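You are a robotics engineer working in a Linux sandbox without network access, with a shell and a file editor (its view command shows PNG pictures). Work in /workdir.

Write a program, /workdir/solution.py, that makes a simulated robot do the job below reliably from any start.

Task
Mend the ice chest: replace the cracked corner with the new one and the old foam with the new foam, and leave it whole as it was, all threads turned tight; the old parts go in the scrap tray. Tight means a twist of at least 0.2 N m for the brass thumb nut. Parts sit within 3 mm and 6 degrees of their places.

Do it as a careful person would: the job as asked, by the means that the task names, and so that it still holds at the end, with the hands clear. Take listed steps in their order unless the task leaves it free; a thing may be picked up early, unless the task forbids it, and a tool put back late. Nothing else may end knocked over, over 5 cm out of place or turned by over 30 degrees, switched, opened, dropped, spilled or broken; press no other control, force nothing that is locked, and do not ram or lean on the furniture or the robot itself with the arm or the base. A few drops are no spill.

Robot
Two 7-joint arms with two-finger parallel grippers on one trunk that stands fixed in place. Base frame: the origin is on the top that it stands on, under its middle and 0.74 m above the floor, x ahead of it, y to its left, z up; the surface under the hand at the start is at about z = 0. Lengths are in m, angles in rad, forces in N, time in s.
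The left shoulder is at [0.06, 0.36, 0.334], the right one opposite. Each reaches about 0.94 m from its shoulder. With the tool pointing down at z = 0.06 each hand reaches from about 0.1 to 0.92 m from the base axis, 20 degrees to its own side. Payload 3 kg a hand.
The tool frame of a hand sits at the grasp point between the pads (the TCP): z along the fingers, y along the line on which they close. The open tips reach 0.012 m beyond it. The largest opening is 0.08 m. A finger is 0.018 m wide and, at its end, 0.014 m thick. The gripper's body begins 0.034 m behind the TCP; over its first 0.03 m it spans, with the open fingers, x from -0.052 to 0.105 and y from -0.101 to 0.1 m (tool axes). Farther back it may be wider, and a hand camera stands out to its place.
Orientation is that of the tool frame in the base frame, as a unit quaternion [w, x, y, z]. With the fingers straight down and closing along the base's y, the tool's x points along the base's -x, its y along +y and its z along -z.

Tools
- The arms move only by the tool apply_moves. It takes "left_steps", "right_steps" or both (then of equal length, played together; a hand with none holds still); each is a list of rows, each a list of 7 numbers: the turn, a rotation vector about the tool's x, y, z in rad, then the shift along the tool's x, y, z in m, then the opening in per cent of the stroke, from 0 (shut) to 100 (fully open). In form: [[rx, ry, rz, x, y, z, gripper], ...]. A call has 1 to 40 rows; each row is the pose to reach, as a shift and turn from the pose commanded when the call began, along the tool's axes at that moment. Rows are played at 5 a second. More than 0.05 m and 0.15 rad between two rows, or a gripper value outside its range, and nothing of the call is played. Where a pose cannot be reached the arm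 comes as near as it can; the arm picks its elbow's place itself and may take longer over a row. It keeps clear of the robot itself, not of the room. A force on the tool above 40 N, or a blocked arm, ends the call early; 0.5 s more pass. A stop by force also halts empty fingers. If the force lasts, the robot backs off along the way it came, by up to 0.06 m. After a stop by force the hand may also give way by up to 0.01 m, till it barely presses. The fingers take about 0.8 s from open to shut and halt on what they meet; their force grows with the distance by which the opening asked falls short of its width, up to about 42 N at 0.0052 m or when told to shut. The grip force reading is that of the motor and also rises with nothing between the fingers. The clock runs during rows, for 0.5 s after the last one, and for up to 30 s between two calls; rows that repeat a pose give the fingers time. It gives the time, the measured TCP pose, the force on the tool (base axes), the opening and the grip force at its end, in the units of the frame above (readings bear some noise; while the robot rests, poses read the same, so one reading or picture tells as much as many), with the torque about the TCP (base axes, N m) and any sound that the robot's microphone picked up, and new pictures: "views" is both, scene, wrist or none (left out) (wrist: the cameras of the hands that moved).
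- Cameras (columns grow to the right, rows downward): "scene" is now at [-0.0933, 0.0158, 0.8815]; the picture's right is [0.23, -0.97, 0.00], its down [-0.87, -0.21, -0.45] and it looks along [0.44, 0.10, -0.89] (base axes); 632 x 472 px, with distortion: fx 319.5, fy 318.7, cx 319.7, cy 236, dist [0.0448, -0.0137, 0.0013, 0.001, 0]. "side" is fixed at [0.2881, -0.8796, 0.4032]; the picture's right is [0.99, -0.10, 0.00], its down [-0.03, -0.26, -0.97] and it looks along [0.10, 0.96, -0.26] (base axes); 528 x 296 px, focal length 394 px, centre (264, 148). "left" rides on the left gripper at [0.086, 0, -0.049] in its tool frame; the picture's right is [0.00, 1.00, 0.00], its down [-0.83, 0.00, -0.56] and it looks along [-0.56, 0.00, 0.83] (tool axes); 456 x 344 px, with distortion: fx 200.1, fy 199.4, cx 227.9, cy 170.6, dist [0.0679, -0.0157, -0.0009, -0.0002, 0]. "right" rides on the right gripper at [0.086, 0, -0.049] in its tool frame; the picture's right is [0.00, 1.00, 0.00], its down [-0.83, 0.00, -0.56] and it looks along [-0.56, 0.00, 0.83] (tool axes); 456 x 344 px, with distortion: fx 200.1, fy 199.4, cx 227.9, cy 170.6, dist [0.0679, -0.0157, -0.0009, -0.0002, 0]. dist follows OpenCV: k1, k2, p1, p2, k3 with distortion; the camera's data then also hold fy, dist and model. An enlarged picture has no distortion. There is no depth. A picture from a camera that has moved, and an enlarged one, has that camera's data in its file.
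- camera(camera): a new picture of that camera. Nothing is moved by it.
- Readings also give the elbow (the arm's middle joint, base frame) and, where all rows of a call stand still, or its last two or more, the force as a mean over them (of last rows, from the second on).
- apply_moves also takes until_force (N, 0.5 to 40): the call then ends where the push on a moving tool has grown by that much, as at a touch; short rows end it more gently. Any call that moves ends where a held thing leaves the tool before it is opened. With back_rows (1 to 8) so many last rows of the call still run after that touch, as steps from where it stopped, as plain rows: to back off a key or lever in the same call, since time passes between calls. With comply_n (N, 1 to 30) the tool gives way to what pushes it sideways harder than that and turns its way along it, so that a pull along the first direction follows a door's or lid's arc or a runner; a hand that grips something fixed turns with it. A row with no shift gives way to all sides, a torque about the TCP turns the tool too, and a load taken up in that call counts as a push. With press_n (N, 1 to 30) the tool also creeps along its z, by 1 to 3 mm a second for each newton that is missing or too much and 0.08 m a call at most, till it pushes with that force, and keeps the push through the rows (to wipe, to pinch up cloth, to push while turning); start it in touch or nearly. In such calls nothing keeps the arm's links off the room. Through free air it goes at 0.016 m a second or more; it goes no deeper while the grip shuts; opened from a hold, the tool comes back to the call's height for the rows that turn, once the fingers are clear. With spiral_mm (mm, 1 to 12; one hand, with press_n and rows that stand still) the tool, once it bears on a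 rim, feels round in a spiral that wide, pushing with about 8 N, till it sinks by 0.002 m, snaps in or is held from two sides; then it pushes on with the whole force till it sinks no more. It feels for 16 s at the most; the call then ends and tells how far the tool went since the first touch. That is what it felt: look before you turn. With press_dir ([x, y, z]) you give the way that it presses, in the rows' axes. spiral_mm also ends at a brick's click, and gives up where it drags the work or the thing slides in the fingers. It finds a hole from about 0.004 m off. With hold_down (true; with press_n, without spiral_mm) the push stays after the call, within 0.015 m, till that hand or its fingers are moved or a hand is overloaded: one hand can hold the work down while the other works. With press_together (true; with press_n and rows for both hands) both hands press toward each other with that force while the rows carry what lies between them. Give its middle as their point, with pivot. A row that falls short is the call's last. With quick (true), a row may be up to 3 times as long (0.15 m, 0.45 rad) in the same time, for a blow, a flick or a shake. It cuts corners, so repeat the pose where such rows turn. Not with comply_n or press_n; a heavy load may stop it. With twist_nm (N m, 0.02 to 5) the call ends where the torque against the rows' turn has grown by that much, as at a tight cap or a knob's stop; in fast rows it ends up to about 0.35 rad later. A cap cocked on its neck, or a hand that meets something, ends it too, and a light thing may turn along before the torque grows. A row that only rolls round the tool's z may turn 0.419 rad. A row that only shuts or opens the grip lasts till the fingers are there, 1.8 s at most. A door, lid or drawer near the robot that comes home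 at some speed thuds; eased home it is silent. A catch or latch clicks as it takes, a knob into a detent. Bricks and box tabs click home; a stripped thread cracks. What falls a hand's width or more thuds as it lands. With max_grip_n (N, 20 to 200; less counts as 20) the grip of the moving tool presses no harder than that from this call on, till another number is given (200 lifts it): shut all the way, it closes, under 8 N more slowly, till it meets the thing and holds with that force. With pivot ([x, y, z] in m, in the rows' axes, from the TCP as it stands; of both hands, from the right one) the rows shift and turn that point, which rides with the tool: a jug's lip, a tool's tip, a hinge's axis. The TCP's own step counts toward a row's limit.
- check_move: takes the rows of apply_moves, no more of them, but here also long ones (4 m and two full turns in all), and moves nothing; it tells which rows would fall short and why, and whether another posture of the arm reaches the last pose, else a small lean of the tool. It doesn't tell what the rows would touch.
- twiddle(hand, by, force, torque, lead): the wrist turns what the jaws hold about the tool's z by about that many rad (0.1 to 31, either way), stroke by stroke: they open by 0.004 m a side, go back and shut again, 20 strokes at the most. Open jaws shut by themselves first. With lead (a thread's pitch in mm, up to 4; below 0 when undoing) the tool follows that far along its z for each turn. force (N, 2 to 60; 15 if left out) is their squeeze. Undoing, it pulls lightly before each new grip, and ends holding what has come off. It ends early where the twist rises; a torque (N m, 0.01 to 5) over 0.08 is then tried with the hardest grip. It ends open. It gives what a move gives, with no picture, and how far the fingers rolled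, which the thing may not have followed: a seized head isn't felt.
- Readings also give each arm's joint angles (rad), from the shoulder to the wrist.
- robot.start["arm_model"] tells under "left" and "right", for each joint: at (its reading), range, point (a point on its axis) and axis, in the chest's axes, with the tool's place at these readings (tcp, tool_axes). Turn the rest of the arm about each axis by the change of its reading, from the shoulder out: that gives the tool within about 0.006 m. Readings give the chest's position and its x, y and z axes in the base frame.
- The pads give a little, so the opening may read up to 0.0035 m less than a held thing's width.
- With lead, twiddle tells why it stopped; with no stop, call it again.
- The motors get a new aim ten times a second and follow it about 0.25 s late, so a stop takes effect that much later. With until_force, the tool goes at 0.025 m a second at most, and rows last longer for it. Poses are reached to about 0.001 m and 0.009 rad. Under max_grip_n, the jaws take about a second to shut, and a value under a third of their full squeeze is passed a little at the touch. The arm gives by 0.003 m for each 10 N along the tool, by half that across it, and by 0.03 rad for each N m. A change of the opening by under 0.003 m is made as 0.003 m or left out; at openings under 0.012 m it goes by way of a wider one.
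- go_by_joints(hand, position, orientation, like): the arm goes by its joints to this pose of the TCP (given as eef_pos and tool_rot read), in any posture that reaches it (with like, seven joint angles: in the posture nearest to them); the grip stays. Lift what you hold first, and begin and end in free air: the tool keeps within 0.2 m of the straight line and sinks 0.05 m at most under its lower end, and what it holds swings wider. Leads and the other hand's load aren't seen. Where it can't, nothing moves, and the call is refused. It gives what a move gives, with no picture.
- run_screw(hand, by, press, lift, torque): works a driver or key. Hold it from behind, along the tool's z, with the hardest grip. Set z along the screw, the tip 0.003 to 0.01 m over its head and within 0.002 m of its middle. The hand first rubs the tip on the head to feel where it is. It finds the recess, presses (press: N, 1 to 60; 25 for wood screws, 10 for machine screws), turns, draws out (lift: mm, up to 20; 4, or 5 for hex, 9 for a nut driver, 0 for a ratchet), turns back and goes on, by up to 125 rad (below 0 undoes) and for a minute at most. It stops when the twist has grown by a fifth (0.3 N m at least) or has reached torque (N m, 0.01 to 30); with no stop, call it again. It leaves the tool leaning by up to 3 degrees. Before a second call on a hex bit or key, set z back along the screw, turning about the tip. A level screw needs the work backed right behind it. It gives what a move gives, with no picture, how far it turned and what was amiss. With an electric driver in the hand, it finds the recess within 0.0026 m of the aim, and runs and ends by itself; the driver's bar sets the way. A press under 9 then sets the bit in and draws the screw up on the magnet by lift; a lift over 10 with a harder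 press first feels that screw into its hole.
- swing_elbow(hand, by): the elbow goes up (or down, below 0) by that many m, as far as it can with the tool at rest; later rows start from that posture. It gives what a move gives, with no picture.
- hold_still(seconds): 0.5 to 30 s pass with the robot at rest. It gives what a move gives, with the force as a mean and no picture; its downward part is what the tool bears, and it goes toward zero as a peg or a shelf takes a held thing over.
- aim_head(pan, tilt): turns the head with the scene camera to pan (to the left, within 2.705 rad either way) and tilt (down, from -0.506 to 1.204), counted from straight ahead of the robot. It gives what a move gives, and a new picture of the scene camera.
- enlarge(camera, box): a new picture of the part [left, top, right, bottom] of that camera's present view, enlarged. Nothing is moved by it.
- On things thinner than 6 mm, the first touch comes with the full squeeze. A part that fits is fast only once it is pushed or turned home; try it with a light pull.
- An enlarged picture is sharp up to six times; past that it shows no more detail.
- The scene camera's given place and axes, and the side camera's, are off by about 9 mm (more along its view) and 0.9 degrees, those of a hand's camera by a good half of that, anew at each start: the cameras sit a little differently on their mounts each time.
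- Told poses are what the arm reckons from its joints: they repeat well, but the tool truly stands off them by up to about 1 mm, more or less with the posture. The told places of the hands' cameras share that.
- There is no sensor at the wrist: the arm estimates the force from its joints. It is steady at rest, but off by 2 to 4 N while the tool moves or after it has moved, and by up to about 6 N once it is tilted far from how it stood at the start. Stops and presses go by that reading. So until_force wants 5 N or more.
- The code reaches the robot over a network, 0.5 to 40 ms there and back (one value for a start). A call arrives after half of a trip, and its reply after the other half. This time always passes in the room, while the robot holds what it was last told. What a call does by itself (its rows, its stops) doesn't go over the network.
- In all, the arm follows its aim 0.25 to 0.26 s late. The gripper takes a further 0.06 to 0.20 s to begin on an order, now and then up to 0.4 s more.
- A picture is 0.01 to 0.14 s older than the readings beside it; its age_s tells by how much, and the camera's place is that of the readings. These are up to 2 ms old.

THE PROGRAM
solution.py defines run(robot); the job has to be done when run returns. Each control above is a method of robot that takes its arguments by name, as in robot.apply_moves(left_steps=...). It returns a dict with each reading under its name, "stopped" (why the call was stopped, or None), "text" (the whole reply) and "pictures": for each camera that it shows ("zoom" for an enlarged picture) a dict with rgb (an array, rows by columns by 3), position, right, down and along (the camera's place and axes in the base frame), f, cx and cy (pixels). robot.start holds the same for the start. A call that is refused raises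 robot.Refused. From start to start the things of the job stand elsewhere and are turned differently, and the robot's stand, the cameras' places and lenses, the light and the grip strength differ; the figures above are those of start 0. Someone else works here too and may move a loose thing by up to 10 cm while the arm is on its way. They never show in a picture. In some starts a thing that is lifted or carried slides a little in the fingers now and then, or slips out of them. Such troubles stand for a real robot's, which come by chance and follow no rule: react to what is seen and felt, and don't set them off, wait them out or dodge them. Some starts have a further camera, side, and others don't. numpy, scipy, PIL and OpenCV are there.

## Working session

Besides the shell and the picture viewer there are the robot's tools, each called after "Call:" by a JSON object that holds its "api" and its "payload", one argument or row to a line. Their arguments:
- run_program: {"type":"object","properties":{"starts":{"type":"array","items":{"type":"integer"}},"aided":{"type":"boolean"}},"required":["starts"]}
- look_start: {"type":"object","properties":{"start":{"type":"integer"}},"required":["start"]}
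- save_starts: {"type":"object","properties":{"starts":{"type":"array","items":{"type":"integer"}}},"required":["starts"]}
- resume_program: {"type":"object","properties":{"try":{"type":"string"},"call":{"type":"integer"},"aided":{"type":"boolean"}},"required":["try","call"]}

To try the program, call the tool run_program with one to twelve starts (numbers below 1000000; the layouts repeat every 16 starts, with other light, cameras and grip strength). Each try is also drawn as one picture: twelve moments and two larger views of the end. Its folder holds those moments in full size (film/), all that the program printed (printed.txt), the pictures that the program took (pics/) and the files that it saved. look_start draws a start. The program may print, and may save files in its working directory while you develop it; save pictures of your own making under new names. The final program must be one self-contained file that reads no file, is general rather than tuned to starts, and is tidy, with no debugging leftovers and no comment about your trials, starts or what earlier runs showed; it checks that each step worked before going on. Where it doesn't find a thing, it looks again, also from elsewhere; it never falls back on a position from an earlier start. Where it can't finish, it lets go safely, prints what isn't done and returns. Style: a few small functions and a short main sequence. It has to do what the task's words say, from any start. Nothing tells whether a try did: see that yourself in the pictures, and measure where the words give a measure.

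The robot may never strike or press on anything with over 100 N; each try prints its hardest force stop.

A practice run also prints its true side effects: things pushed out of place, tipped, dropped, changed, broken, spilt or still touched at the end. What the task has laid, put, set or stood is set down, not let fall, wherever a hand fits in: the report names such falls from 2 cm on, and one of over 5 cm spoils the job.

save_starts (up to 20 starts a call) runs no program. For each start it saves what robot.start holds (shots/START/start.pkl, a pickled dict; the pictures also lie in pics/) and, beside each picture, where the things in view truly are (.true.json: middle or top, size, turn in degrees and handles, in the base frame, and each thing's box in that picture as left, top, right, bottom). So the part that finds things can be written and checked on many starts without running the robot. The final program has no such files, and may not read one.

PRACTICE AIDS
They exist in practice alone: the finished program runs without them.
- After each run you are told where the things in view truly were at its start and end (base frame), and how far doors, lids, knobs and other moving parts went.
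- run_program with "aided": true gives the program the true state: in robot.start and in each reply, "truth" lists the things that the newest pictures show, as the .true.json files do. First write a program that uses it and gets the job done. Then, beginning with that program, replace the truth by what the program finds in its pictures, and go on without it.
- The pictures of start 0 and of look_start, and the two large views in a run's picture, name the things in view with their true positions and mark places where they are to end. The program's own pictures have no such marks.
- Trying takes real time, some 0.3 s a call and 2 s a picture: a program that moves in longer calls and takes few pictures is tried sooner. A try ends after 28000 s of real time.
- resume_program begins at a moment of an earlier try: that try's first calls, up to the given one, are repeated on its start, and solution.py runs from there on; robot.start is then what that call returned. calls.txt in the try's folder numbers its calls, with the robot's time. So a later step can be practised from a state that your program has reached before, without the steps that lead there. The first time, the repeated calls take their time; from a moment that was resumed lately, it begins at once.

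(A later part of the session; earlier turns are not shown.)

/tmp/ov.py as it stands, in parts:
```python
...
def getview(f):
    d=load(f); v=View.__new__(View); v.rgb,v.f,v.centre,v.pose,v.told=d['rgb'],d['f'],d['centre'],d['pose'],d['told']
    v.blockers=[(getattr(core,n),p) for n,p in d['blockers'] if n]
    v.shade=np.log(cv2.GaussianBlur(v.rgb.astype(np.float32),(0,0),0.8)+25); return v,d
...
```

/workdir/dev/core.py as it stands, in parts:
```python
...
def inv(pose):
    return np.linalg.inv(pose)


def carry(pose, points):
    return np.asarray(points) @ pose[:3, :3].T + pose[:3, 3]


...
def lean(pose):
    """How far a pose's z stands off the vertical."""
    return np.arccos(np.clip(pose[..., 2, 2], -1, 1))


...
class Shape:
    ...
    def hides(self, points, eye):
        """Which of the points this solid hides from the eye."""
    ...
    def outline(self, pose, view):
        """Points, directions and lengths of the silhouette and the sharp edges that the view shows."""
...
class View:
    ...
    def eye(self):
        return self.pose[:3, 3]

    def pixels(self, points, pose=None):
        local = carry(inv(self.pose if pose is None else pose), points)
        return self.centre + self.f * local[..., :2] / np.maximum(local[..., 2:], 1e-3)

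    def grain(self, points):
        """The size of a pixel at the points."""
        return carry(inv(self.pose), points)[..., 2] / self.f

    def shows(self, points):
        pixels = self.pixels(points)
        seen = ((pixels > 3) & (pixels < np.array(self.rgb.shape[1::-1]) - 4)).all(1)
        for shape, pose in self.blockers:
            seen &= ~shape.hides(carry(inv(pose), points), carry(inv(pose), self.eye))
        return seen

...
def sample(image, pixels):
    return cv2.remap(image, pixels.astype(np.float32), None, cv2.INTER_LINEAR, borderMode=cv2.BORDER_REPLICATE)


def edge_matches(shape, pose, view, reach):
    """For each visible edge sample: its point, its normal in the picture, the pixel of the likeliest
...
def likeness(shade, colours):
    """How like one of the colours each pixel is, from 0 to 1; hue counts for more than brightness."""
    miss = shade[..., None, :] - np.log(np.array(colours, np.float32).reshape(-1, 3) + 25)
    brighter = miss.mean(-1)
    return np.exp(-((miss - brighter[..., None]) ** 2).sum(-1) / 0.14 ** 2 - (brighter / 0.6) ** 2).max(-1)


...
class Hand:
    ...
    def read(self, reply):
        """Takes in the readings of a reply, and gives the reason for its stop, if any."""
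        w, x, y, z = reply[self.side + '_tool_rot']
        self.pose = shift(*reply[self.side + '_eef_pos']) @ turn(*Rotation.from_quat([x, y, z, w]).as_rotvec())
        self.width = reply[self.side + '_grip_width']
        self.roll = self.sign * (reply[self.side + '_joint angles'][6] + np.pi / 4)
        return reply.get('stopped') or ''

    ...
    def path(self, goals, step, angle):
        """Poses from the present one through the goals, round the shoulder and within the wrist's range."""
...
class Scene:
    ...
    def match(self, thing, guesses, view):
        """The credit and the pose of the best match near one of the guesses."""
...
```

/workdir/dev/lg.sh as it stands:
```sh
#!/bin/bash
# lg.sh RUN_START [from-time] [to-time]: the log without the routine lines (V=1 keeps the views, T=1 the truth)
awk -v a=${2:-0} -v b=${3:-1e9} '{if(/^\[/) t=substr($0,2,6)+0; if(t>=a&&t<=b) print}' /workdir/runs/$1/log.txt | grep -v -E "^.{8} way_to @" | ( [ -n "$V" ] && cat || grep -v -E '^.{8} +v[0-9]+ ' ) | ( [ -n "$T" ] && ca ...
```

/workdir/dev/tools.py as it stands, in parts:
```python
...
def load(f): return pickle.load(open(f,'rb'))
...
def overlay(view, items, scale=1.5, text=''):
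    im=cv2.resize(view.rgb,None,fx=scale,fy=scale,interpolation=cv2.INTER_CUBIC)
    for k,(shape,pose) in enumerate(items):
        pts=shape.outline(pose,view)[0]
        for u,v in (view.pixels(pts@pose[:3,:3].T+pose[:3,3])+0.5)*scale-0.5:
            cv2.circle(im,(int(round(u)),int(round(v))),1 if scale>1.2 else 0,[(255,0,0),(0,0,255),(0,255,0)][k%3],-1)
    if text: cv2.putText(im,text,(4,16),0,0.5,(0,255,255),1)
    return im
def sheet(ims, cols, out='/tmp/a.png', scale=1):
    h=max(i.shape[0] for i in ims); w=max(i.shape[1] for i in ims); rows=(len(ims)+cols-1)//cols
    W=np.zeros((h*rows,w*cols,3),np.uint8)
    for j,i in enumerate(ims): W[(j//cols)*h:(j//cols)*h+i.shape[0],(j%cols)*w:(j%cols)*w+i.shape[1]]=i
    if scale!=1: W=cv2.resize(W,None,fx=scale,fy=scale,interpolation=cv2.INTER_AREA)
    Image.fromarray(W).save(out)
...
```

View /workdir/runs/015_start193/film.png

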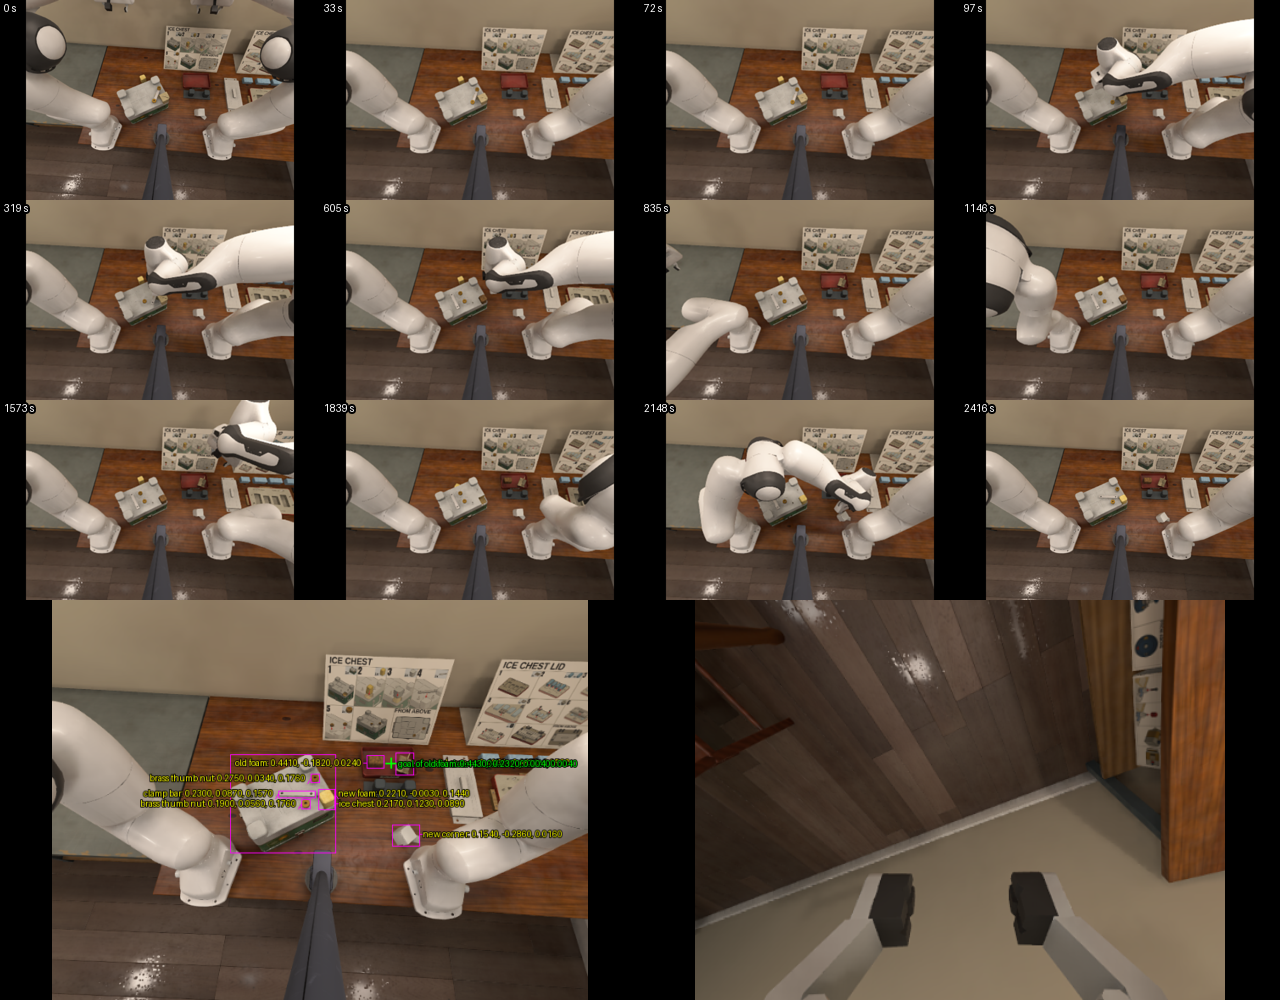

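```bash
cd /workdir; W=200 V=1 T=1 dev/lg.sh 015_start193 2100 2150 | head -40; echo; W=200 V=1 T=1 dev/lg.sh 015_start204 1800 1850 | head -20; echo;  W=200 V=1 T=1 dev/lg.sh 015_start205 594 625 | grep -v "cr 0.[0-5]" | head -20; echo; W=200 V=1 T=1 dev/lg.sh 015_start207 600 690 | grep -v "cr 0.[0-5]" | head -30
```

```text
[2101.9] DROP new corner step 6 row 3/40 at (197.0,-238.8,115.0) y-155.4 l20.3 width 0.0
[2101.9] find !!!! new corner [ 0.1993 -0.2319 0.1149]
[2101.9] v362 CORNER cr 0.00 sh 0.00 len 0.000 tint 0.00 (220.3,-2.9,152.0) y-59.4 l0.0
[2101.9] v363 CORNER cr 0.36 sh 0.40 len 0.187 tint 0.47 (77.8,-284.4,24.5) y-65.7 l90.0
[2101.9] v363 CORNER cr 0.39 sh 0.41 len 0.194 tint 0.48 (78.4,-283.8,23.7) y-59.5 l91.1
[2101.9] v363 CORNER cr 0.44 sh 0.44 len 0.294 tint 0.36 (169.6,-265.8,17.7) y-45.1 l88.9
[2101.9] v364 CORNER cr 0.25 sh 0.35 len 0.148 tint 0.42 (107.1,-295.7,24.0) y-146.4 l22.5
[2101.9] v364 CORNER cr 0.33 sh 0.40 len 0.170 tint 0.41 (110.7,-292.7,28.3) y-148.3 l30.7
[2101.9] v364 CORNER cr 0.43 sh 0.43 len 0.216 tint 0.40 (166.9,-266.5,25.5) y57.8 l172.0
[2101.9] spot -> False new corner left None cpu8
[2116.3] v365 CORNER cr 0.09 sh 0.30 len 0.065 tint 0.63 (221.9,2.1,152.0) y-59.9 l0.0
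[2116.3] v366 CORNER cr 0.88 sh 0.88 len 0.352 tint 0.60 (166.4,-259.9,24.0) y118.3 l22.5
[2116.3] v366 CORNER cr 0.96 sh 0.96 len 0.386 tint 0.59 (167.3,-260.7,31.6) y118.6 l22.0
[2116.3] spot -> True new corner left (167.3,-260.7,31.6) y118.6 l22.0 cpu5
[2116.3] put -> None (167.3,-260.7,31.6) y118.6 l22.0 cpu13
[2116.3] check left hand would fall short: row 3, 4, 5, 6, 7, 8, 9 (row 3: the arm would meet the other arm; short by 0.024 m and 0.524 rad; another posture of the arm reaches the last 
[2116.3] check left hand would fall short: row 14, 15, 16 (row 14: joint 3, 7 at its end (1 is at the shoulder); short by 0.018 m and 0.332 rad; another posture of the arm reaches the l
[2116.3] plan -> none 
[2116.3] check left hand would fall short: row 3, 4, 5, 6, 7, 8, 9 (row 3: the arm would meet the other arm; short by 0.024 m and 0.524 rad; another posture of the arm reaches the last 
[2116.3] check left hand would fall short: row 3, 4, 5, 6, 7, 8, 9 (row 3: the arm would meet the other arm; short by 0.024 m and 0.524 rad; another posture of the arm reaches the last 
[2116.3] check left hand would fall short: row 3, 4, 5, 6, 7, 8, 9 (row 3: the arm would meet the other arm; short by 0.024 m and 0.524 rad; another posture of the arm reaches the last 
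[2116.3] check left hand would fall short: row 3, 4, 5, 6, 7, 8, 9 (row 3: the arm would meet the other arm; short by 0.024 m and 0.524 rad; another posture of the arm reaches the last 
[2116.3] check left hand would fall short: row 3, 4, 5, 6, 7, 8, 9, 10 (row 3: the arm would meet the other arm; short by 0.024 m and 0.524 rad; another posture of the arm reaches the l
[2116.3] check left hand would fall short: row 3, 4, 5, 6, 7, 8, 9, 10, 11, 12 (row 3: the arm would meet the other arm; short by 0.024 m and 0.524 rad; another posture of the arm reach
[2116.3] check left hand would fall short: row 3, 4, 5, 6, 7, 8, 9, 10 (row 3: the arm would meet the other arm; short by 0.024 m and 0.524 rad; another posture of the arm reaches the l
[2116.3] check left hand would fall short: row 3, 4, 5, 6, 7, 8, 9 (row 3: the arm would meet the other arm; short by 0.024 m and 0.524 rad; another posture of the arm reaches the last 
[2116.3] check left hand would fall short: row 3, 4, 5, 6, 7, 8, 9, 10, 11 (row 3: the arm would meet the other arm; short by 0.024 m and 0.524 rad; another posture of the arm reaches t
[2116.3] check left hand would fall short: row 3, 4, 5, 6, 7, 8, 9, 10, 11 (row 3: the arm would meet the other arm; short by 0.024 m and 0.524 rad; another posture of the arm reaches t
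[2116.3] check left hand would fall short: row 3, 4, 5, 6, 7, 8, 9, 10, 11, 12 (row 3: the arm would meet the other arm; short by 0.024 m and 0.524 rad; another posture of the arm reach
[2116.3] check left hand would fall short: row 3, 4, 5, 6, 7, 8, 9, 10 (row 3: the arm would meet the other arm; short by 0.024 m and 0.524 rad; another posture of the arm reaches the l
[2116.3] check left hand would fall short: row 3, 4, 5, 6, 7, 8 (row 3: the arm would meet the other arm; short by 0.024 m and 0.524 rad; another posture of the arm reaches the last pos
[2116.3] check left hand would fall short: row 3, 4, 5, 6, 7, 8 (row 3: the arm would meet the other arm; short by 0.024 m and 0.524 rad; another posture of the arm reaches the last pos
[2116.3] check left hand would fall short: row 3, 4, 5, 6, 7, 8, 9, 10 (row 3: the arm would meet the other arm; short by 0.024 m and 0.524 rad; another posture of the arm reaches the l
[2116.3] check left hand would fall short: row 3, 4, 5, 6, 7, 8 (row 3: the arm would meet the other arm; short by 0.024 m and 0.524 rad; another posture of the arm reaches the last pos
[2116.3] check left hand would fall short: row 3, 4, 5, 6, 7, 8 (row 3: the arm would meet the other arm; short by 0.024 m and 0.524 rad; another posture of the arm reaches the last pos
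[2116.3] check left hand would fall short: row 3, 4, 5, 6, 7, 8, 9, 10, 11, 12, 14 (row 3: the arm would meet the other arm; short by 0.024 m and 0.524 rad; no clear posture reaches the
[2116.3] check left hand would fall short: row 3, 4, 5, 6, 7, 8, 9, 10, 11, 12, 14 (row 3: the arm would meet the other arm; short by 0.024 m and 0.524 rad; no clear posture reaches the
[2116.3] check left hand would fall short: row 3, 4, 5, 6, 7, 8 (row 3: the arm would meet the other arm; short by 0.024 m and 0.524 rad; another posture of the arm reaches the last pos
[2116.3] check left hand would fall short: row 3, 4, 5, 6, 7, 8 (row 3: the arm would meet the other arm; short by 0.024 m and 0.524 rad; another posture of the arm reaches the last pos
[2116.3] check left hand would fall short: row 3, 4, 5, 6, 7, 8 (row 3: the arm would meet the other arm; short by 0.024 m and 0.524 rad; another posture of the arm reaches the last pos

[1817.7] check left hand would fall short: row 5, 6, 7, 8, 9, 10, 16 (row 5: the arm would meet the robots body; short by 0.041 m and 0.157 rad; another posture of the arm reaches the 
[1817.7] plan -> none 
[1817.7] check left hand would fall short: row 6, 7, 8 (row 6: the arm would meet the other arm; short by 0.009 m and 0.052 rad; another posture of the arm reaches the last pose)
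[1817.7] check left hand would fall short: row 5, 6, 7, 8, 9, 10 (row 5: the arm would meet the robots body; short by 0.041 m and 0.157 rad; another posture of the arm reaches the last
[1817.7] check left hand would fall short: row 6, 7, 8, 19 (row 6: the arm would meet the other arm; short by 0.009 m and 0.052 rad; no clear posture reaches the last pose from here; it
[1817.7] check left hand would fall short: row 6, 7, 8, 11, 12, 13, 14, 15, 16, 17, 18, 19 (row 6: the arm would meet the other arm; short by 0.009 m and 0.052 rad; no clear posture rea
[1817.7] check left hand would fall short: row 5, 6, 7, 8, 9, 10, 18 (row 5: the arm would meet the robots body; short by 0.041 m and 0.157 rad; no clear posture reaches the last pose 
[1817.7] check left hand would fall short: row 5, 6, 7, 8, 9, 10 (row 5: the arm would meet the robots body; short by 0.041 m and 0.157 rad; another posture of the arm reaches the last
[1817.7] check left hand would fall short: row 5, 6, 7, 8, 9, 10, 18 (row 5: the arm would meet the robots body; short by 0.041 m and 0.157 rad; another posture of the arm reaches the 
[1817.7] check left hand would fall short: row 5, 6, 7, 8, 9, 10 (row 5: the arm would meet the robots body; short by 0.041 m and 0.157 rad; another posture of the arm reaches the last
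[1817.7] check left hand would fall short: row 6, 7, 8, 18, 19 (row 6: the arm would meet the other arm; short by 0.009 m and 0.052 rad; another posture of the arm reaches the last pose
[1817.7] check left hand would fall short: row 6, 7, 8 (row 6: the arm would meet the other arm; short by 0.009 m and 0.052 rad; another posture of the arm reaches the last pose)
[1817.7] check left hand would fall short: row 6, 7, 8 (row 6: the arm would meet the other arm; short by 0.009 m and 0.052 rad; another posture of the arm reaches the last pose)
[1817.7] check left hand would fall short: row 6, 7, 8 (row 6: the arm would meet the other arm; short by 0.009 m and 0.052 rad; another posture of the arm reaches the last pose)
[1817.7] check left hand would fall short: row 6, 7, 8 (row 6: the arm would meet the other arm; short by 0.009 m and 0.052 rad; another posture of the arm reaches the last pose)
[1817.7] check left hand would fall short: row 6, 7, 8 (row 6: the arm would meet the other arm; short by 0.009 m and 0.052 rad; another posture of the arm reaches the last pose)
[1817.7] check left hand would fall short: row 6, 7, 8 (row 6: the arm would meet the other arm; short by 0.009 m and 0.052 rad; another posture of the arm reaches the last pose)
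[1817.7] check left hand would fall short: row 5, 6, 7, 8, 9, 10, 11 (row 5: the arm would meet the robots body; short by 0.041 m and 0.157 rad; another posture of the arm reaches the 
[1817.7] check left hand would fall short: row 5, 6, 7, 8, 9, 10, 15, 16, 17, 18, 19 (row 5: the arm would meet the robots body; short by 0.041 m and 0.157 rad; no clear posture reache
[1817.7] check left hand would fall short: row 5, 6, 7, 8, 9, 10, 15, 16, 17, 18, 19 (row 5: the arm would meet the robots body; short by 0.041 m and 0.157 rad; no clear posture reache

[ 595.3] truth cracked corner 0.449 -0.026 0.016 -58.0 22
[ 596.4] DROP cracked corner step 3 row 8/20 at (407.0,-69.6,191.5) y94.6 l0.1 width 0.0
[ 596.4] find !!!! cracked corner [ 0.4107 -0.0814 0.1601]
[ 596.4] truth old foam 0.375 0.004 0.144 -47.0 0
[ 596.4] v62 CORNER cr 0.96 sh 0.96 len 0.282 tint 0.22 (443.2,-45.1,24.4) y-59.8 l22.0
[ 596.4] spot -> True cracked corner right (443.2,-45.1,24.4) y-59.8 l22.0 cpu8
[ 596.4] put -> None (443.2,-45.1,24.4) y-59.8 l22.0 cpu8
[ 596.4] plan -> none 
[ 596.4] plan -> right loose src (451.0,-65.3,43.9) y105.0 l0.0 roll 0.4 dst (412.1,-179.2,47.8) y29.3 l0.6 seat (50.0,18.0,28.0) y135.0 l22.5 
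[ 608.6] v63 CORNER cr 0.93 sh 0.93 len 0.282 tint 0.32 (444.0,-45.4,24.4) y-59.6 l22.0
[ 608.6] v63 CORNER cr 0.94 sh 0.94 len 0.283 tint 0.32 (444.0,-45.3,24.3) y-59.4 l22.5
[ 613.5] truth cracked corner 0.447 -0.012 0.016 -48.0 22
[ 615.2] truth cracked corner 0.447 -0.012 0.016 -49.0 22
[ 616.5] take -> False width 0.077 at (451.9,-65.8,113.4) y105.2 l0.3 
[ 616.5] plan -> none 
[ 616.5] plan -> right loose src (451.8,-65.7,43.9) y105.0 l0.0 roll 0.4 dst (412.0,-179.1,47.8) y29.1 l0.6 seat (50.0,18.0,28.0) y135.0 l22.5 
[ 619.1] find !!!! cracked corner [ 0.4485 -0.028 0.0165]
[ 619.1] v66 CORNER cr 0.96 sh 0.96 len 0.280 tint 0.21 (444.3,-31.1,24.0) y-51.2 l22.5
[ 619.1] spot -> True cracked corner right (444.3,-31.1,24.0) y-51.2 l22.5 cpu4
[ 619.1] take -> False width 0.077 at (451.3,-65.3,114.7) y105.2 l0.4 cpu4

[ 602.5] take -> True width 0.0488 at (95.8,-12.2,170.6) y90.8 l0.3 
[ 602.5] low_way -> 26 poses, top 0.243 
[ 604.1] truth new foam 0.179 -0.193 0.033 -79.0 36
[ 604.1] truth cracked corner 0.054 -0.063 0.046 4.0 30
[ 605.6] truth new foam 0.206 -0.239 0.02 -63.0 90
[ 605.6] truth cracked corner 0.056 -0.048 0.039 -8.0 24
[ 606.7] DROP cracked corner step 3 row 2/31 at (112.2,-12.0,237.2) y88.6 l0.2 width 0.0
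[ 606.7] find !!!! cracked corner [ 0.1287 -0.0119 0.2373]
[ 606.7] truth old foam 0.096 -0.011 0.144 -90.0 0
[ 606.7] v48 WHOLE cr 0.87 sh 0.87 len 1.507 tint 0.71 (159.7,99.0,0.0) y-89.1 l0.0
[ 606.7] v51 CORNER cr 0.62 sh 0.62 len 0.239 tint 0.58 (71.1,-64.3,39.0) y-7.7 l0.0
[ 606.7] v51 CORNER cr 0.73 sh 0.73 len 0.263 tint 0.69 (72.9,-64.6,36.9) y-8.9 l5.5
[ 606.7] truth cracked corner 0.054 -0.049 0.038 -11.0 19
[ 606.7] spot -> False cracked corner right None cpu15
[ 624.7] v55 CORNER cr 0.63 sh 0.63 len 0.290 tint 0.25 (97.6,-62.5,163.9) y-86.1 l90.1
[ 624.7] v56 CORNER cr 0.66 sh 0.66 len 0.229 tint 0.57 (66.7,-68.5,46.6) y-13.8 l4.6
[ 624.7] v58 CORNER cr 0.64 sh 0.76 len 0.173 tint 0.30 (574.2,-152.9,32.7) y-155.1 l90.0
[ 624.7] v58 CORNER cr 0.77 sh 0.79 len 0.199 tint 0.30 (568.9,-152.8,32.2) y-139.9 l89.6
[ 624.7] spot -> False cracked corner right None cpu14
[ 642.3] v60 CORNER cr 0.71 sh 0.71 len 0.251 tint 0.41 (66.6,-67.4,39.0) y-12.0 l0.0
[ 642.3] v60 CORNER cr 0.82 sh 0.82 len 0.302 tint 0.54 (66.3,-66.7,33.2) y-10.9 l10.0
[ 642.3] v61 CORNER cr 0.69 sh 0.69 len 0.325 tint 0.24 (31.1,-30.3,26.1) y-127.1 l82.8
[ 642.3] v61 CORNER cr 0.76 sh 0.76 len 0.270 tint 0.59 (66.8,-66.3,33.9) y-10.9 l9.8
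[ 642.3] v65 CORNER cr 0.85 sh 0.85 len 0.231 tint 0.14 (356.3,-32.5,24.0) y165.9 l22.5
[ 642.3] v65 CORNER cr 0.91 sh 0.91 len 0.260 tint 0.14 (354.5,-33.2,27.7) y165.5 l21.5
[ 642.3] spot -> True cracked corner right (66.3,-66.7,33.2) y-10.9 l10.0 cpu22
[ 642.3] put -> None (66.3,-66.7,33.2) y-10.9 l10.0 cpu52
[ 642.3] plan -> none 
[ 642.3] check right hand would fall short: row 5 (row 5: the arm would meet the robots body; short by 0.006 m and 0.0 rad; another posture of the arm reaches the last pose)
[ 642.3] plan -> right loose src (55.6,-89.6,59.4) y60.0 l0.0 roll -1.3 dst (430.4,-248.1,55.4) y19.2 l10.0 seat (-30.3,0.0,30.0) y45.0 l0.0 
```

```bash
mkdir -p /tmp/w; cd /workdir; cat > dev/vbench.py <<'E'
# label every saved (view, fit) by the truth at that time
import sys,re,os; sys.path.insert(0,'/tmp'); from ov import *
NAMES={'NUT':['brass thumb nut'],'BAR':['clamp bar'],'FOAM':['old foam','new foam'],'CORNER':['cracked corner','new corner']}
def labelled(run):
    L=open(f'{run}/log.txt').read().split('\n'); truth=collections.defaultdict(list); views={}
    for i,l in enumerate(L):
        m=re.match(r'\[\s*([\d.]+)\]\s+truth (.*?) (-?[\d.]+) (-?[\d.]+) (-?[\d.]+) (-?[\d.]+) (\d+)$',l)
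        if m: truth[m[2]].append((float(m[1]),np.array([float(m[k]) for k in (3,4,5)]),float(m[6]),float(m[7])))
        m=re.match(r'\[\s*([\d.]+)\]\s+v(\d+) (\w+) cr (\S+)',l)
        if m: views[int(m[2])]=(float(m[1]),m[3],float(m[4]))
    for n,(t,shape,cr) in views.items():
        if shape not in NAMES or cr<0.4: continue
        v,d=getview(f'{run}/v{n:03d}.pkl'); mid=carry(d['fit'],getattr(core,shape).middle); cands=[]
        for name in NAMES[shape]:
            past=[x for x in truth[name] if x[0]<=t+0.01]
            cands+=past[-1:] if shape!='NUT' else past
        if not cands: continue
        b=min(cands,key=lambda x:np.linalg.norm(x[1]-mid))
        yield dict(id=f'{os.path.basename(run)}/v{n:03d}',t=t,shape=shape,cr=cr,err=mid-b[1],truth=b,head=v.eye[2]>0.7)
if __name__=='__main__':
    R=[r for run in sorted(glob.glob('/workdir/runs/01[35]_*')) for r in labelled(run)]
    pickle.dump(R,open('/tmp/w/labels.pkl','wb')); print(len(R))
    for s in NAMES:
        e=np.array([np.linalg.norm(r['err']) for r in R if r['shape']==s]); print(s,np.histogram(e,[0,.002,.004,.008,.015,.03,9])[0])
E
OMP_NUM_THREADS=1 python dev/vbench.py
```

```text
1860
NUT [517  69  24  12   2  15]
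BAR [87 23  2  5  9 43]
FOAM [197  12  13  30  30  81]
CORNER [175  72  16  33  41 352]
```

```bash
cd /workdir; cat > /tmp/w/feat.py <<'E'
import sys; sys.path.insert(0,'/tmp'); from ov import *
R=load('/tmp/w/labels.pkl')
for r in R:
    v,d=getview(f'/workdir/runs/{r["id"]}.pkl'); sh=getattr(core,r['shape']); pose=d['fit']
    near_=max(0.0008,1.5*v.grain(pose[:3,3]))
    pts,nor,found,clar,lens=edge_matches(sh,pose,v,2*near_)
    placed=carry(pose,pts); miss=np.linalg.norm(v.pixels(placed)-found,axis=1)*v.grain(placed); w=clar*np.exp(-(miss/near_)**2)
    p,dirs,_=sh.outline(pose,v)
    if len(p)!=len(pts): r['bad']=1; continue
    fore=np.linalg.norm(v.pixels(carry(pose,p+1e-4*dirs))-v.pixels(placed),axis=1)*v.grain(placed)/1e-4
    pl=lens*np.minimum(fore,1)
    r['share']=lens@w/lens.sum(); r['pshare']=pl@w/pl.sum(); r['len']=lens@w; r['plen']=pl@w
    r['div']=np.linalg.eigvalsh((nor*(pl*w)[:,None]).T@nor)[0]
    cells=np.unique(np.rint(v.pixels(placed)[w>0.3]*v.grain(pose[:3,3])/0.003),axis=0); r['cells']=len(cells)*0.003
    px=sample(v.shade,v.pixels(carry(pose,0.85*p+0.15*sh.middle))[None]); r['tint']=likeness(px,d['colour']).mean()
    # the outline if nothing were in the way
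    eye=carry(inv(pose),v.eye); sight=eye-sh.edges[:,:3]; one,two=((sh.edges[:,k:k+3]*sight).sum(1)>0 for k in (6,9))
    e=sh.edges[(one!=two)|(one&two&(sh.edges[:,13]>0))]; e=e[~sh.hides(e[:,:3],eye)]; r['vis']=lens.sum()/e[:,12].sum()
    r['colour']=d['colour']; r['z']=pose[2,3]; r['lean']=np.degrees(lean(pose))
pickle.dump([r for r in R if 'bad' not in r],open('/tmp/w/feat.pkl','wb'))
E
OMP_NUM_THREADS=1 python /tmp/w/feat.py; cat > /tmp/w/an.py <<'E'
import pickle,numpy as np
R=pickle.load(open('/tmp/w/feat.pkl','rb'))
for s in ('NUT','BAR','FOAM','CORNER'):
    T=[r for r in R if r['shape']==s and np.linalg.norm(r['err'])<.006]; F=[r for r in R if r['shape']==s and np.linalg.norm(r['err'])>.03 and r['cr']>0.6]
    print(s,len(T),len(F))
    for k in ('cr','share','pshare','plen','div','cells','tint','vis'):
        print(f'  {k:7s} T',np.round(np.percentile([r[k] for r in T],[0,2,5,20,50]),3),' F',np.round(np.percentile([r[k] for r in F],[20,50,80,95,100]),3) if F else '')
E
python /tmp/w/an.py
```

```text
NUT 601 5
  cr      T [0.41 0.46 0.48 0.82 0.92]  F [0.676 0.77  0.786 0.804 0.81 ]
  share   T [0.416 0.46  0.482 0.846 0.923]  F [0.676 0.765 0.784 0.801 0.806]
  pshare  T [0.422 0.46  0.481 0.845 0.926]  F [0.665 0.752 0.794 0.822 0.831]
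  plen    T [0.029 0.056 0.063 0.1   0.119]  F [0.052 0.066 0.084 0.088 0.089]
  div     T [0.006 0.021 0.027 0.037 0.054]  F [0.01  0.011 0.012 0.013 0.013]
  cells   T [0.03  0.069 0.081 0.117 0.138]  F [0.055 0.066 0.072 0.072 0.072]
  tint    T [0.066 0.092 0.118 0.305 0.46 ]  F [0.151 0.174 0.25  0.438 0.501]
  vis     T [0.278 0.562 0.786 0.913 1.   ]  F [0.727 0.825 1.    1.    1.   ]
BAR 112 21
  cr      T [0.76  0.79  0.816 0.87  0.91 ]  F [0.65 0.8  0.89 0.98 0.98]
  share   T [0.764 0.791 0.815 0.869 0.909]  F [0.647 0.826 0.902 0.976 0.978]
  pshare  T [0.772 0.792 0.832 0.874 0.916]  F [0.653 0.8   0.898 0.974 0.982]
  plen    T [0.152 0.174 0.19  0.221 0.256]  F [0.085 0.132 0.194 0.239 0.294]
  div     T [0.024 0.032 0.034 0.042 0.049]  F [0.002 0.005 0.011 0.022 0.066]
  cells   T [0.192 0.226 0.249 0.285 0.304]  F [0.057 0.087 0.183 0.279 0.339]
  tint    T [0.216 0.287 0.325 0.558 0.717]  F [0.351 0.58  0.765 0.91  0.929]
  vis     T [0.6   0.691 0.729 0.896 0.948]  F [0.403 0.541 0.858 1.    1.   ]
FOAM 219 13
  cr      T [0.55  0.574 0.712 0.91  0.96 ]  F [0.614 0.65  0.702 0.722 0.74 ]
  share   T [0.564 0.841 0.879 0.923 0.962]  F [0.625 0.687 0.889 0.914 0.929]
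  pshare  T [0.555 0.85  0.882 0.927 0.961]  F [0.616 0.709 0.861 0.908 0.947]
  plen    T [0.065 0.075 0.093 0.127 0.167]  F [0.09  0.115 0.119 0.122 0.125]
  div     T [0.022 0.025 0.033 0.035 0.07 ]  F [0.033 0.037 0.049 0.055 0.057]
  cells   T [0.066 0.076 0.114 0.174 0.207]  F [0.117 0.147 0.178 0.203 0.219]
  tint    T [0.109 0.188 0.248 0.42  0.582]  F [0.137 0.257 0.481 0.518 0.542]
  vis     T [0.309 0.385 0.523 0.834 1.   ]  F [0.53 0.96 1.   1.   1.  ]
CORNER 254 45
  cr      T [0.4   0.62  0.716 0.83  0.88 ]  F [0.618 0.66  0.772 0.81  0.88 ]
  share   T [0.597 0.729 0.774 0.834 0.878]  F [0.638 0.789 0.955 0.993 1.   ]
  pshare  T [0.593 0.737 0.778 0.844 0.884]  F [0.619 0.795 0.947 0.989 0.999]
  plen    T [0.106 0.118 0.164 0.219 0.27 ]  F [0.106 0.158 0.214 0.26  0.313]
  div     T [0.03  0.042 0.06  0.085 0.118]  F [0.003 0.028 0.071 0.122 0.133]
  cells   T [0.111 0.15  0.197 0.249 0.3  ]  F [0.06  0.15  0.238 0.323 0.351]
  tint    T [0.095 0.142 0.187 0.281 0.489]  F [0.247 0.334 0.553 0.771 0.899]
  vis     T [0.318 0.436 0.604 0.752 1.   ]  F [0.241 0.507 0.861 1.    1.   ]
```

```bash
cd /workdir; cat > /tmp/w/an2.py <<'E'
import sys; sys.path.insert(0,'/tmp'); from ov import *
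R=pickle.load(open('/tmp/w/feat.pkl','rb'))
need={'NUT':.02,'BAR':.025,'FOAM':.025,'CORNER':.05}
F=[r for r in R if np.linalg.norm(r['err'])>.03 and r['share']*min(1,r['tint']/.12)*min(1,r['div']/need[r['shape']])>0.64]
print(len(F)); ims=[]
for r in F[:30]:
    v,d=getview(f'/workdir/runs/{r["id"]}.pkl')
    ims.append(cv2.resize(overlay(v,[(getattr(core,r['shape']),d['fit'])],1.0,f"{r['id'][9:]} s{r['share']:.2f} t{r['tint']:.2f} d{r['div']:.3f} z{r['z']:.2f}"),(380,286)))
sheet(ims,5)
E
python /tmp/w/an2.py
```

```text
31
```

View /tmp/a.png

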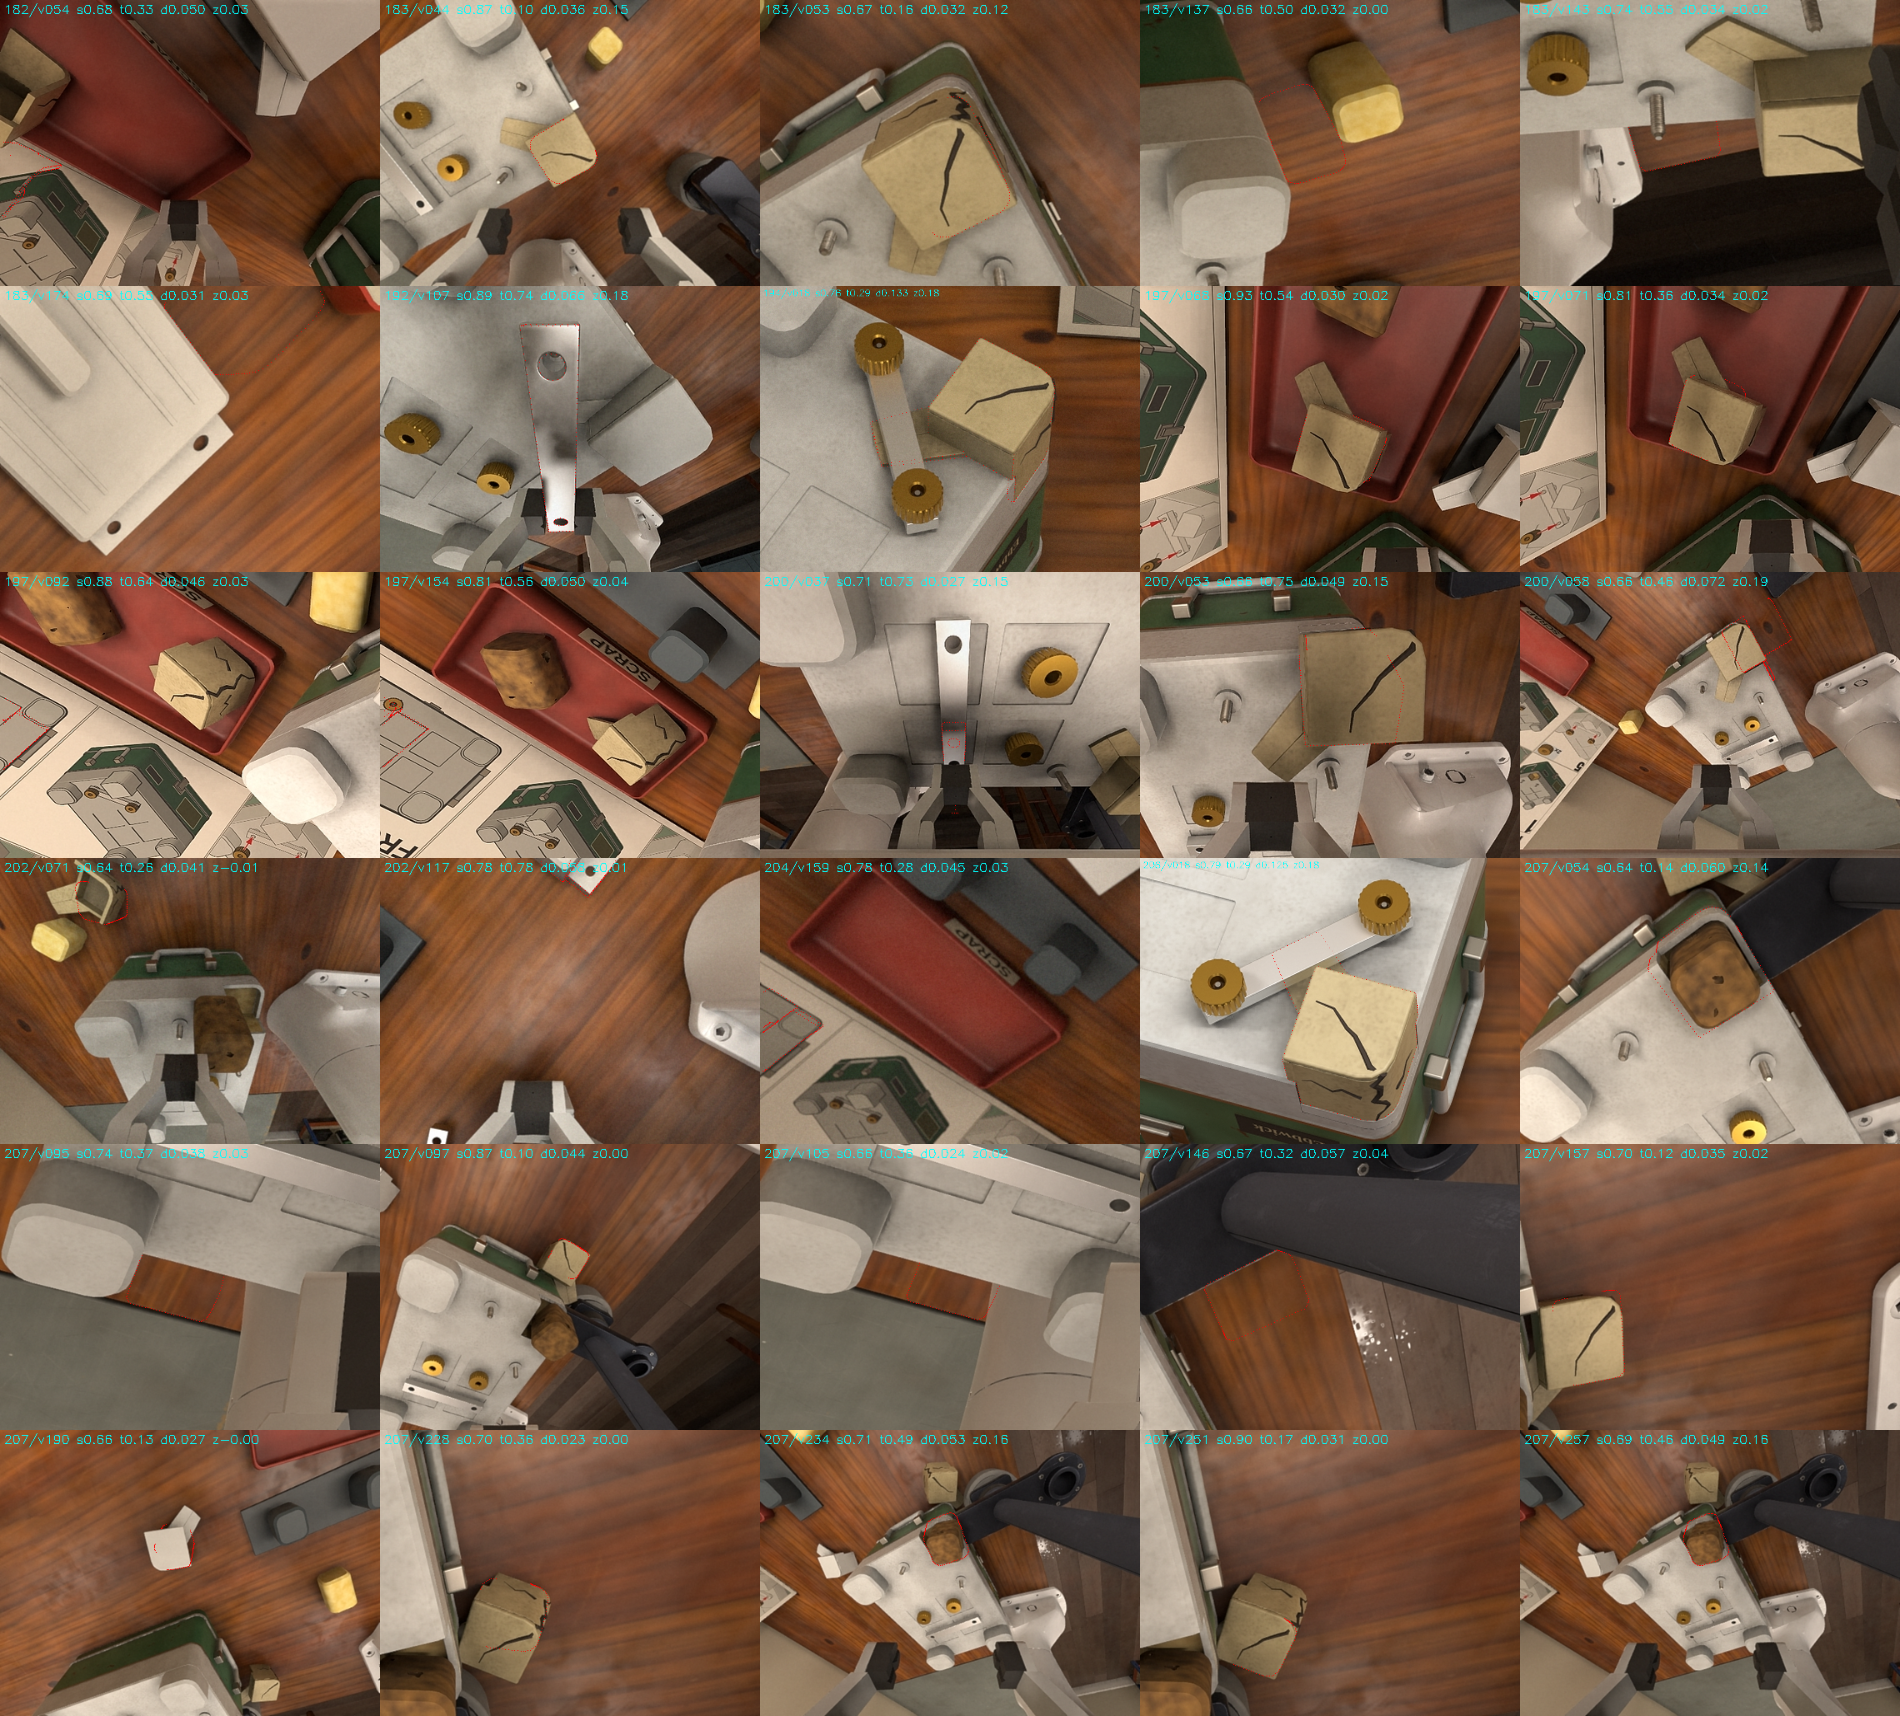

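```bash
cd /workdir; for x in "197 690 1232 new.corner" "204 690 1115 cracked" "193 590 1700 cracked" "197 650 660 new.foam" "197 1295 1310 bar" "199 505 515 bar" "199 730 740 foam" "200 525 545 bar" "196 580 600 bar" "193 2320 2340 bar" "202 650 660 crack" "206 515 535 nut"; do set -- $x; echo "$1: $(T=1 dev/lg.sh 015_start$1 $2 $3 | grep "truth.*$4" | tail -1) || $(dev/lg.sh 015_start$1 $2 $3 | grep "put ->" | tail -1 | cut -c1-130)"; done
cat > /tmp/w/find.py <<'E'
import sys,re; sys.path.insert(0,'/tmp'); from ov import *
def showing(run,t0,t1,p,n=2):
    L=open(f'/workdir/runs/{run}/log.txt').read(); out=[]
    for k in sorted({int(k) for t,k in re.findall(r'\[\s*([\d.]+)\]\s+v(\d+) ',L) if t0<=float(t)<=t1}):
        v,d=getview(f'/workdir/runs/{run}/v{k:03d}.pkl'); u=v.pixels(np.array([p]))[0]; m=0.04/v.grain(np.array(p))
        if (u>m).all() and (u<np.array(v.rgb.shape[1::-1])-m).all() and v.shows(np.array([p])+(0,0,.02))[0]: out.append((v.grain(np.array(p)),k))
    return [f'{run}/v{k:03d}' for g,k in sorted(out)[:n]]
E
```

```text
197: [ 691.6] truth new corner 0.294 0.082 0.152 -94.0 1 || 
204: [ 691.0] truth cracked corner 0.355 0.137 0.179 86.0 162 || 
193:  || [ 637.9] put -> None (356.2,193.3,32.7) y107.2 l90.0 cpu69
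197: [ 651.4] truth new foam 0.313 -0.011 0.02 -156.0 90 || [ 652.6] put -> None (288.4,-20.2,16.4) y23.2 l87.2 
197: [1295.2] truth clamp bar 0.376 0.187 0.157 -33.0 0 || [1297.9] put -> None (338.1,207.4,181.6) y157.3 l105.8 | chest: (-24.7,-44.8,181.6) y-87.8 l105.8 cpu8
199: [ 506.2] truth clamp bar 0.309 0.166 0.157 -44.0 0 || [ 508.6] put -> None (306.7,164.1,150.5) y-44.4 l12.8 | chest: (38.7,-19.7,150.5) y59.8 l12.8 cpu11
199: [ 734.0] truth new foam 0.307 -0.084 0.027 -38.0 104 || [ 735.1] put -> None (325.2,-63.9,20.7) y-120.3 l76.6 
200: [ 528.0] truth clamp bar 0.243 0.188 0.157 -8.0 0 || [ 544.5] put -> None (242.6,187.5,150.7) y-9.3 l5.1 | chest: (-45.0,1.6,150.7) y90.2 l5.1 cpu21
196: [ 586.1] truth clamp bar 0.243 0.198 0.157 -37.0 180 || [ 586.1] put -> None (242.1,197.5,152.0) y-37.6 l0.0 | chest: (42.5,-31.0,152.0) y60.6 l0.0 
193:  || [2337.3] put -> None (230.9,87.8,148.9) y-87.4 l3.8 | chest: (37.8,-9.7,148.9) y-28.1 l3.8 cpu13
202: [ 652.7] truth cracked corner 0.401 0.117 0.025 138.0 180 || [ 655.5] put -> None (379.4,115.7,27.0) y35.6 l179.3 cpu8
206: [ 520.2] truth brass thumb nut -0.12 -0.315 -0.734 112.0 0 || [ 530.5] put -> None (330.3,-76.7,13.1) y-112.3 l84.7 cpu15
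```

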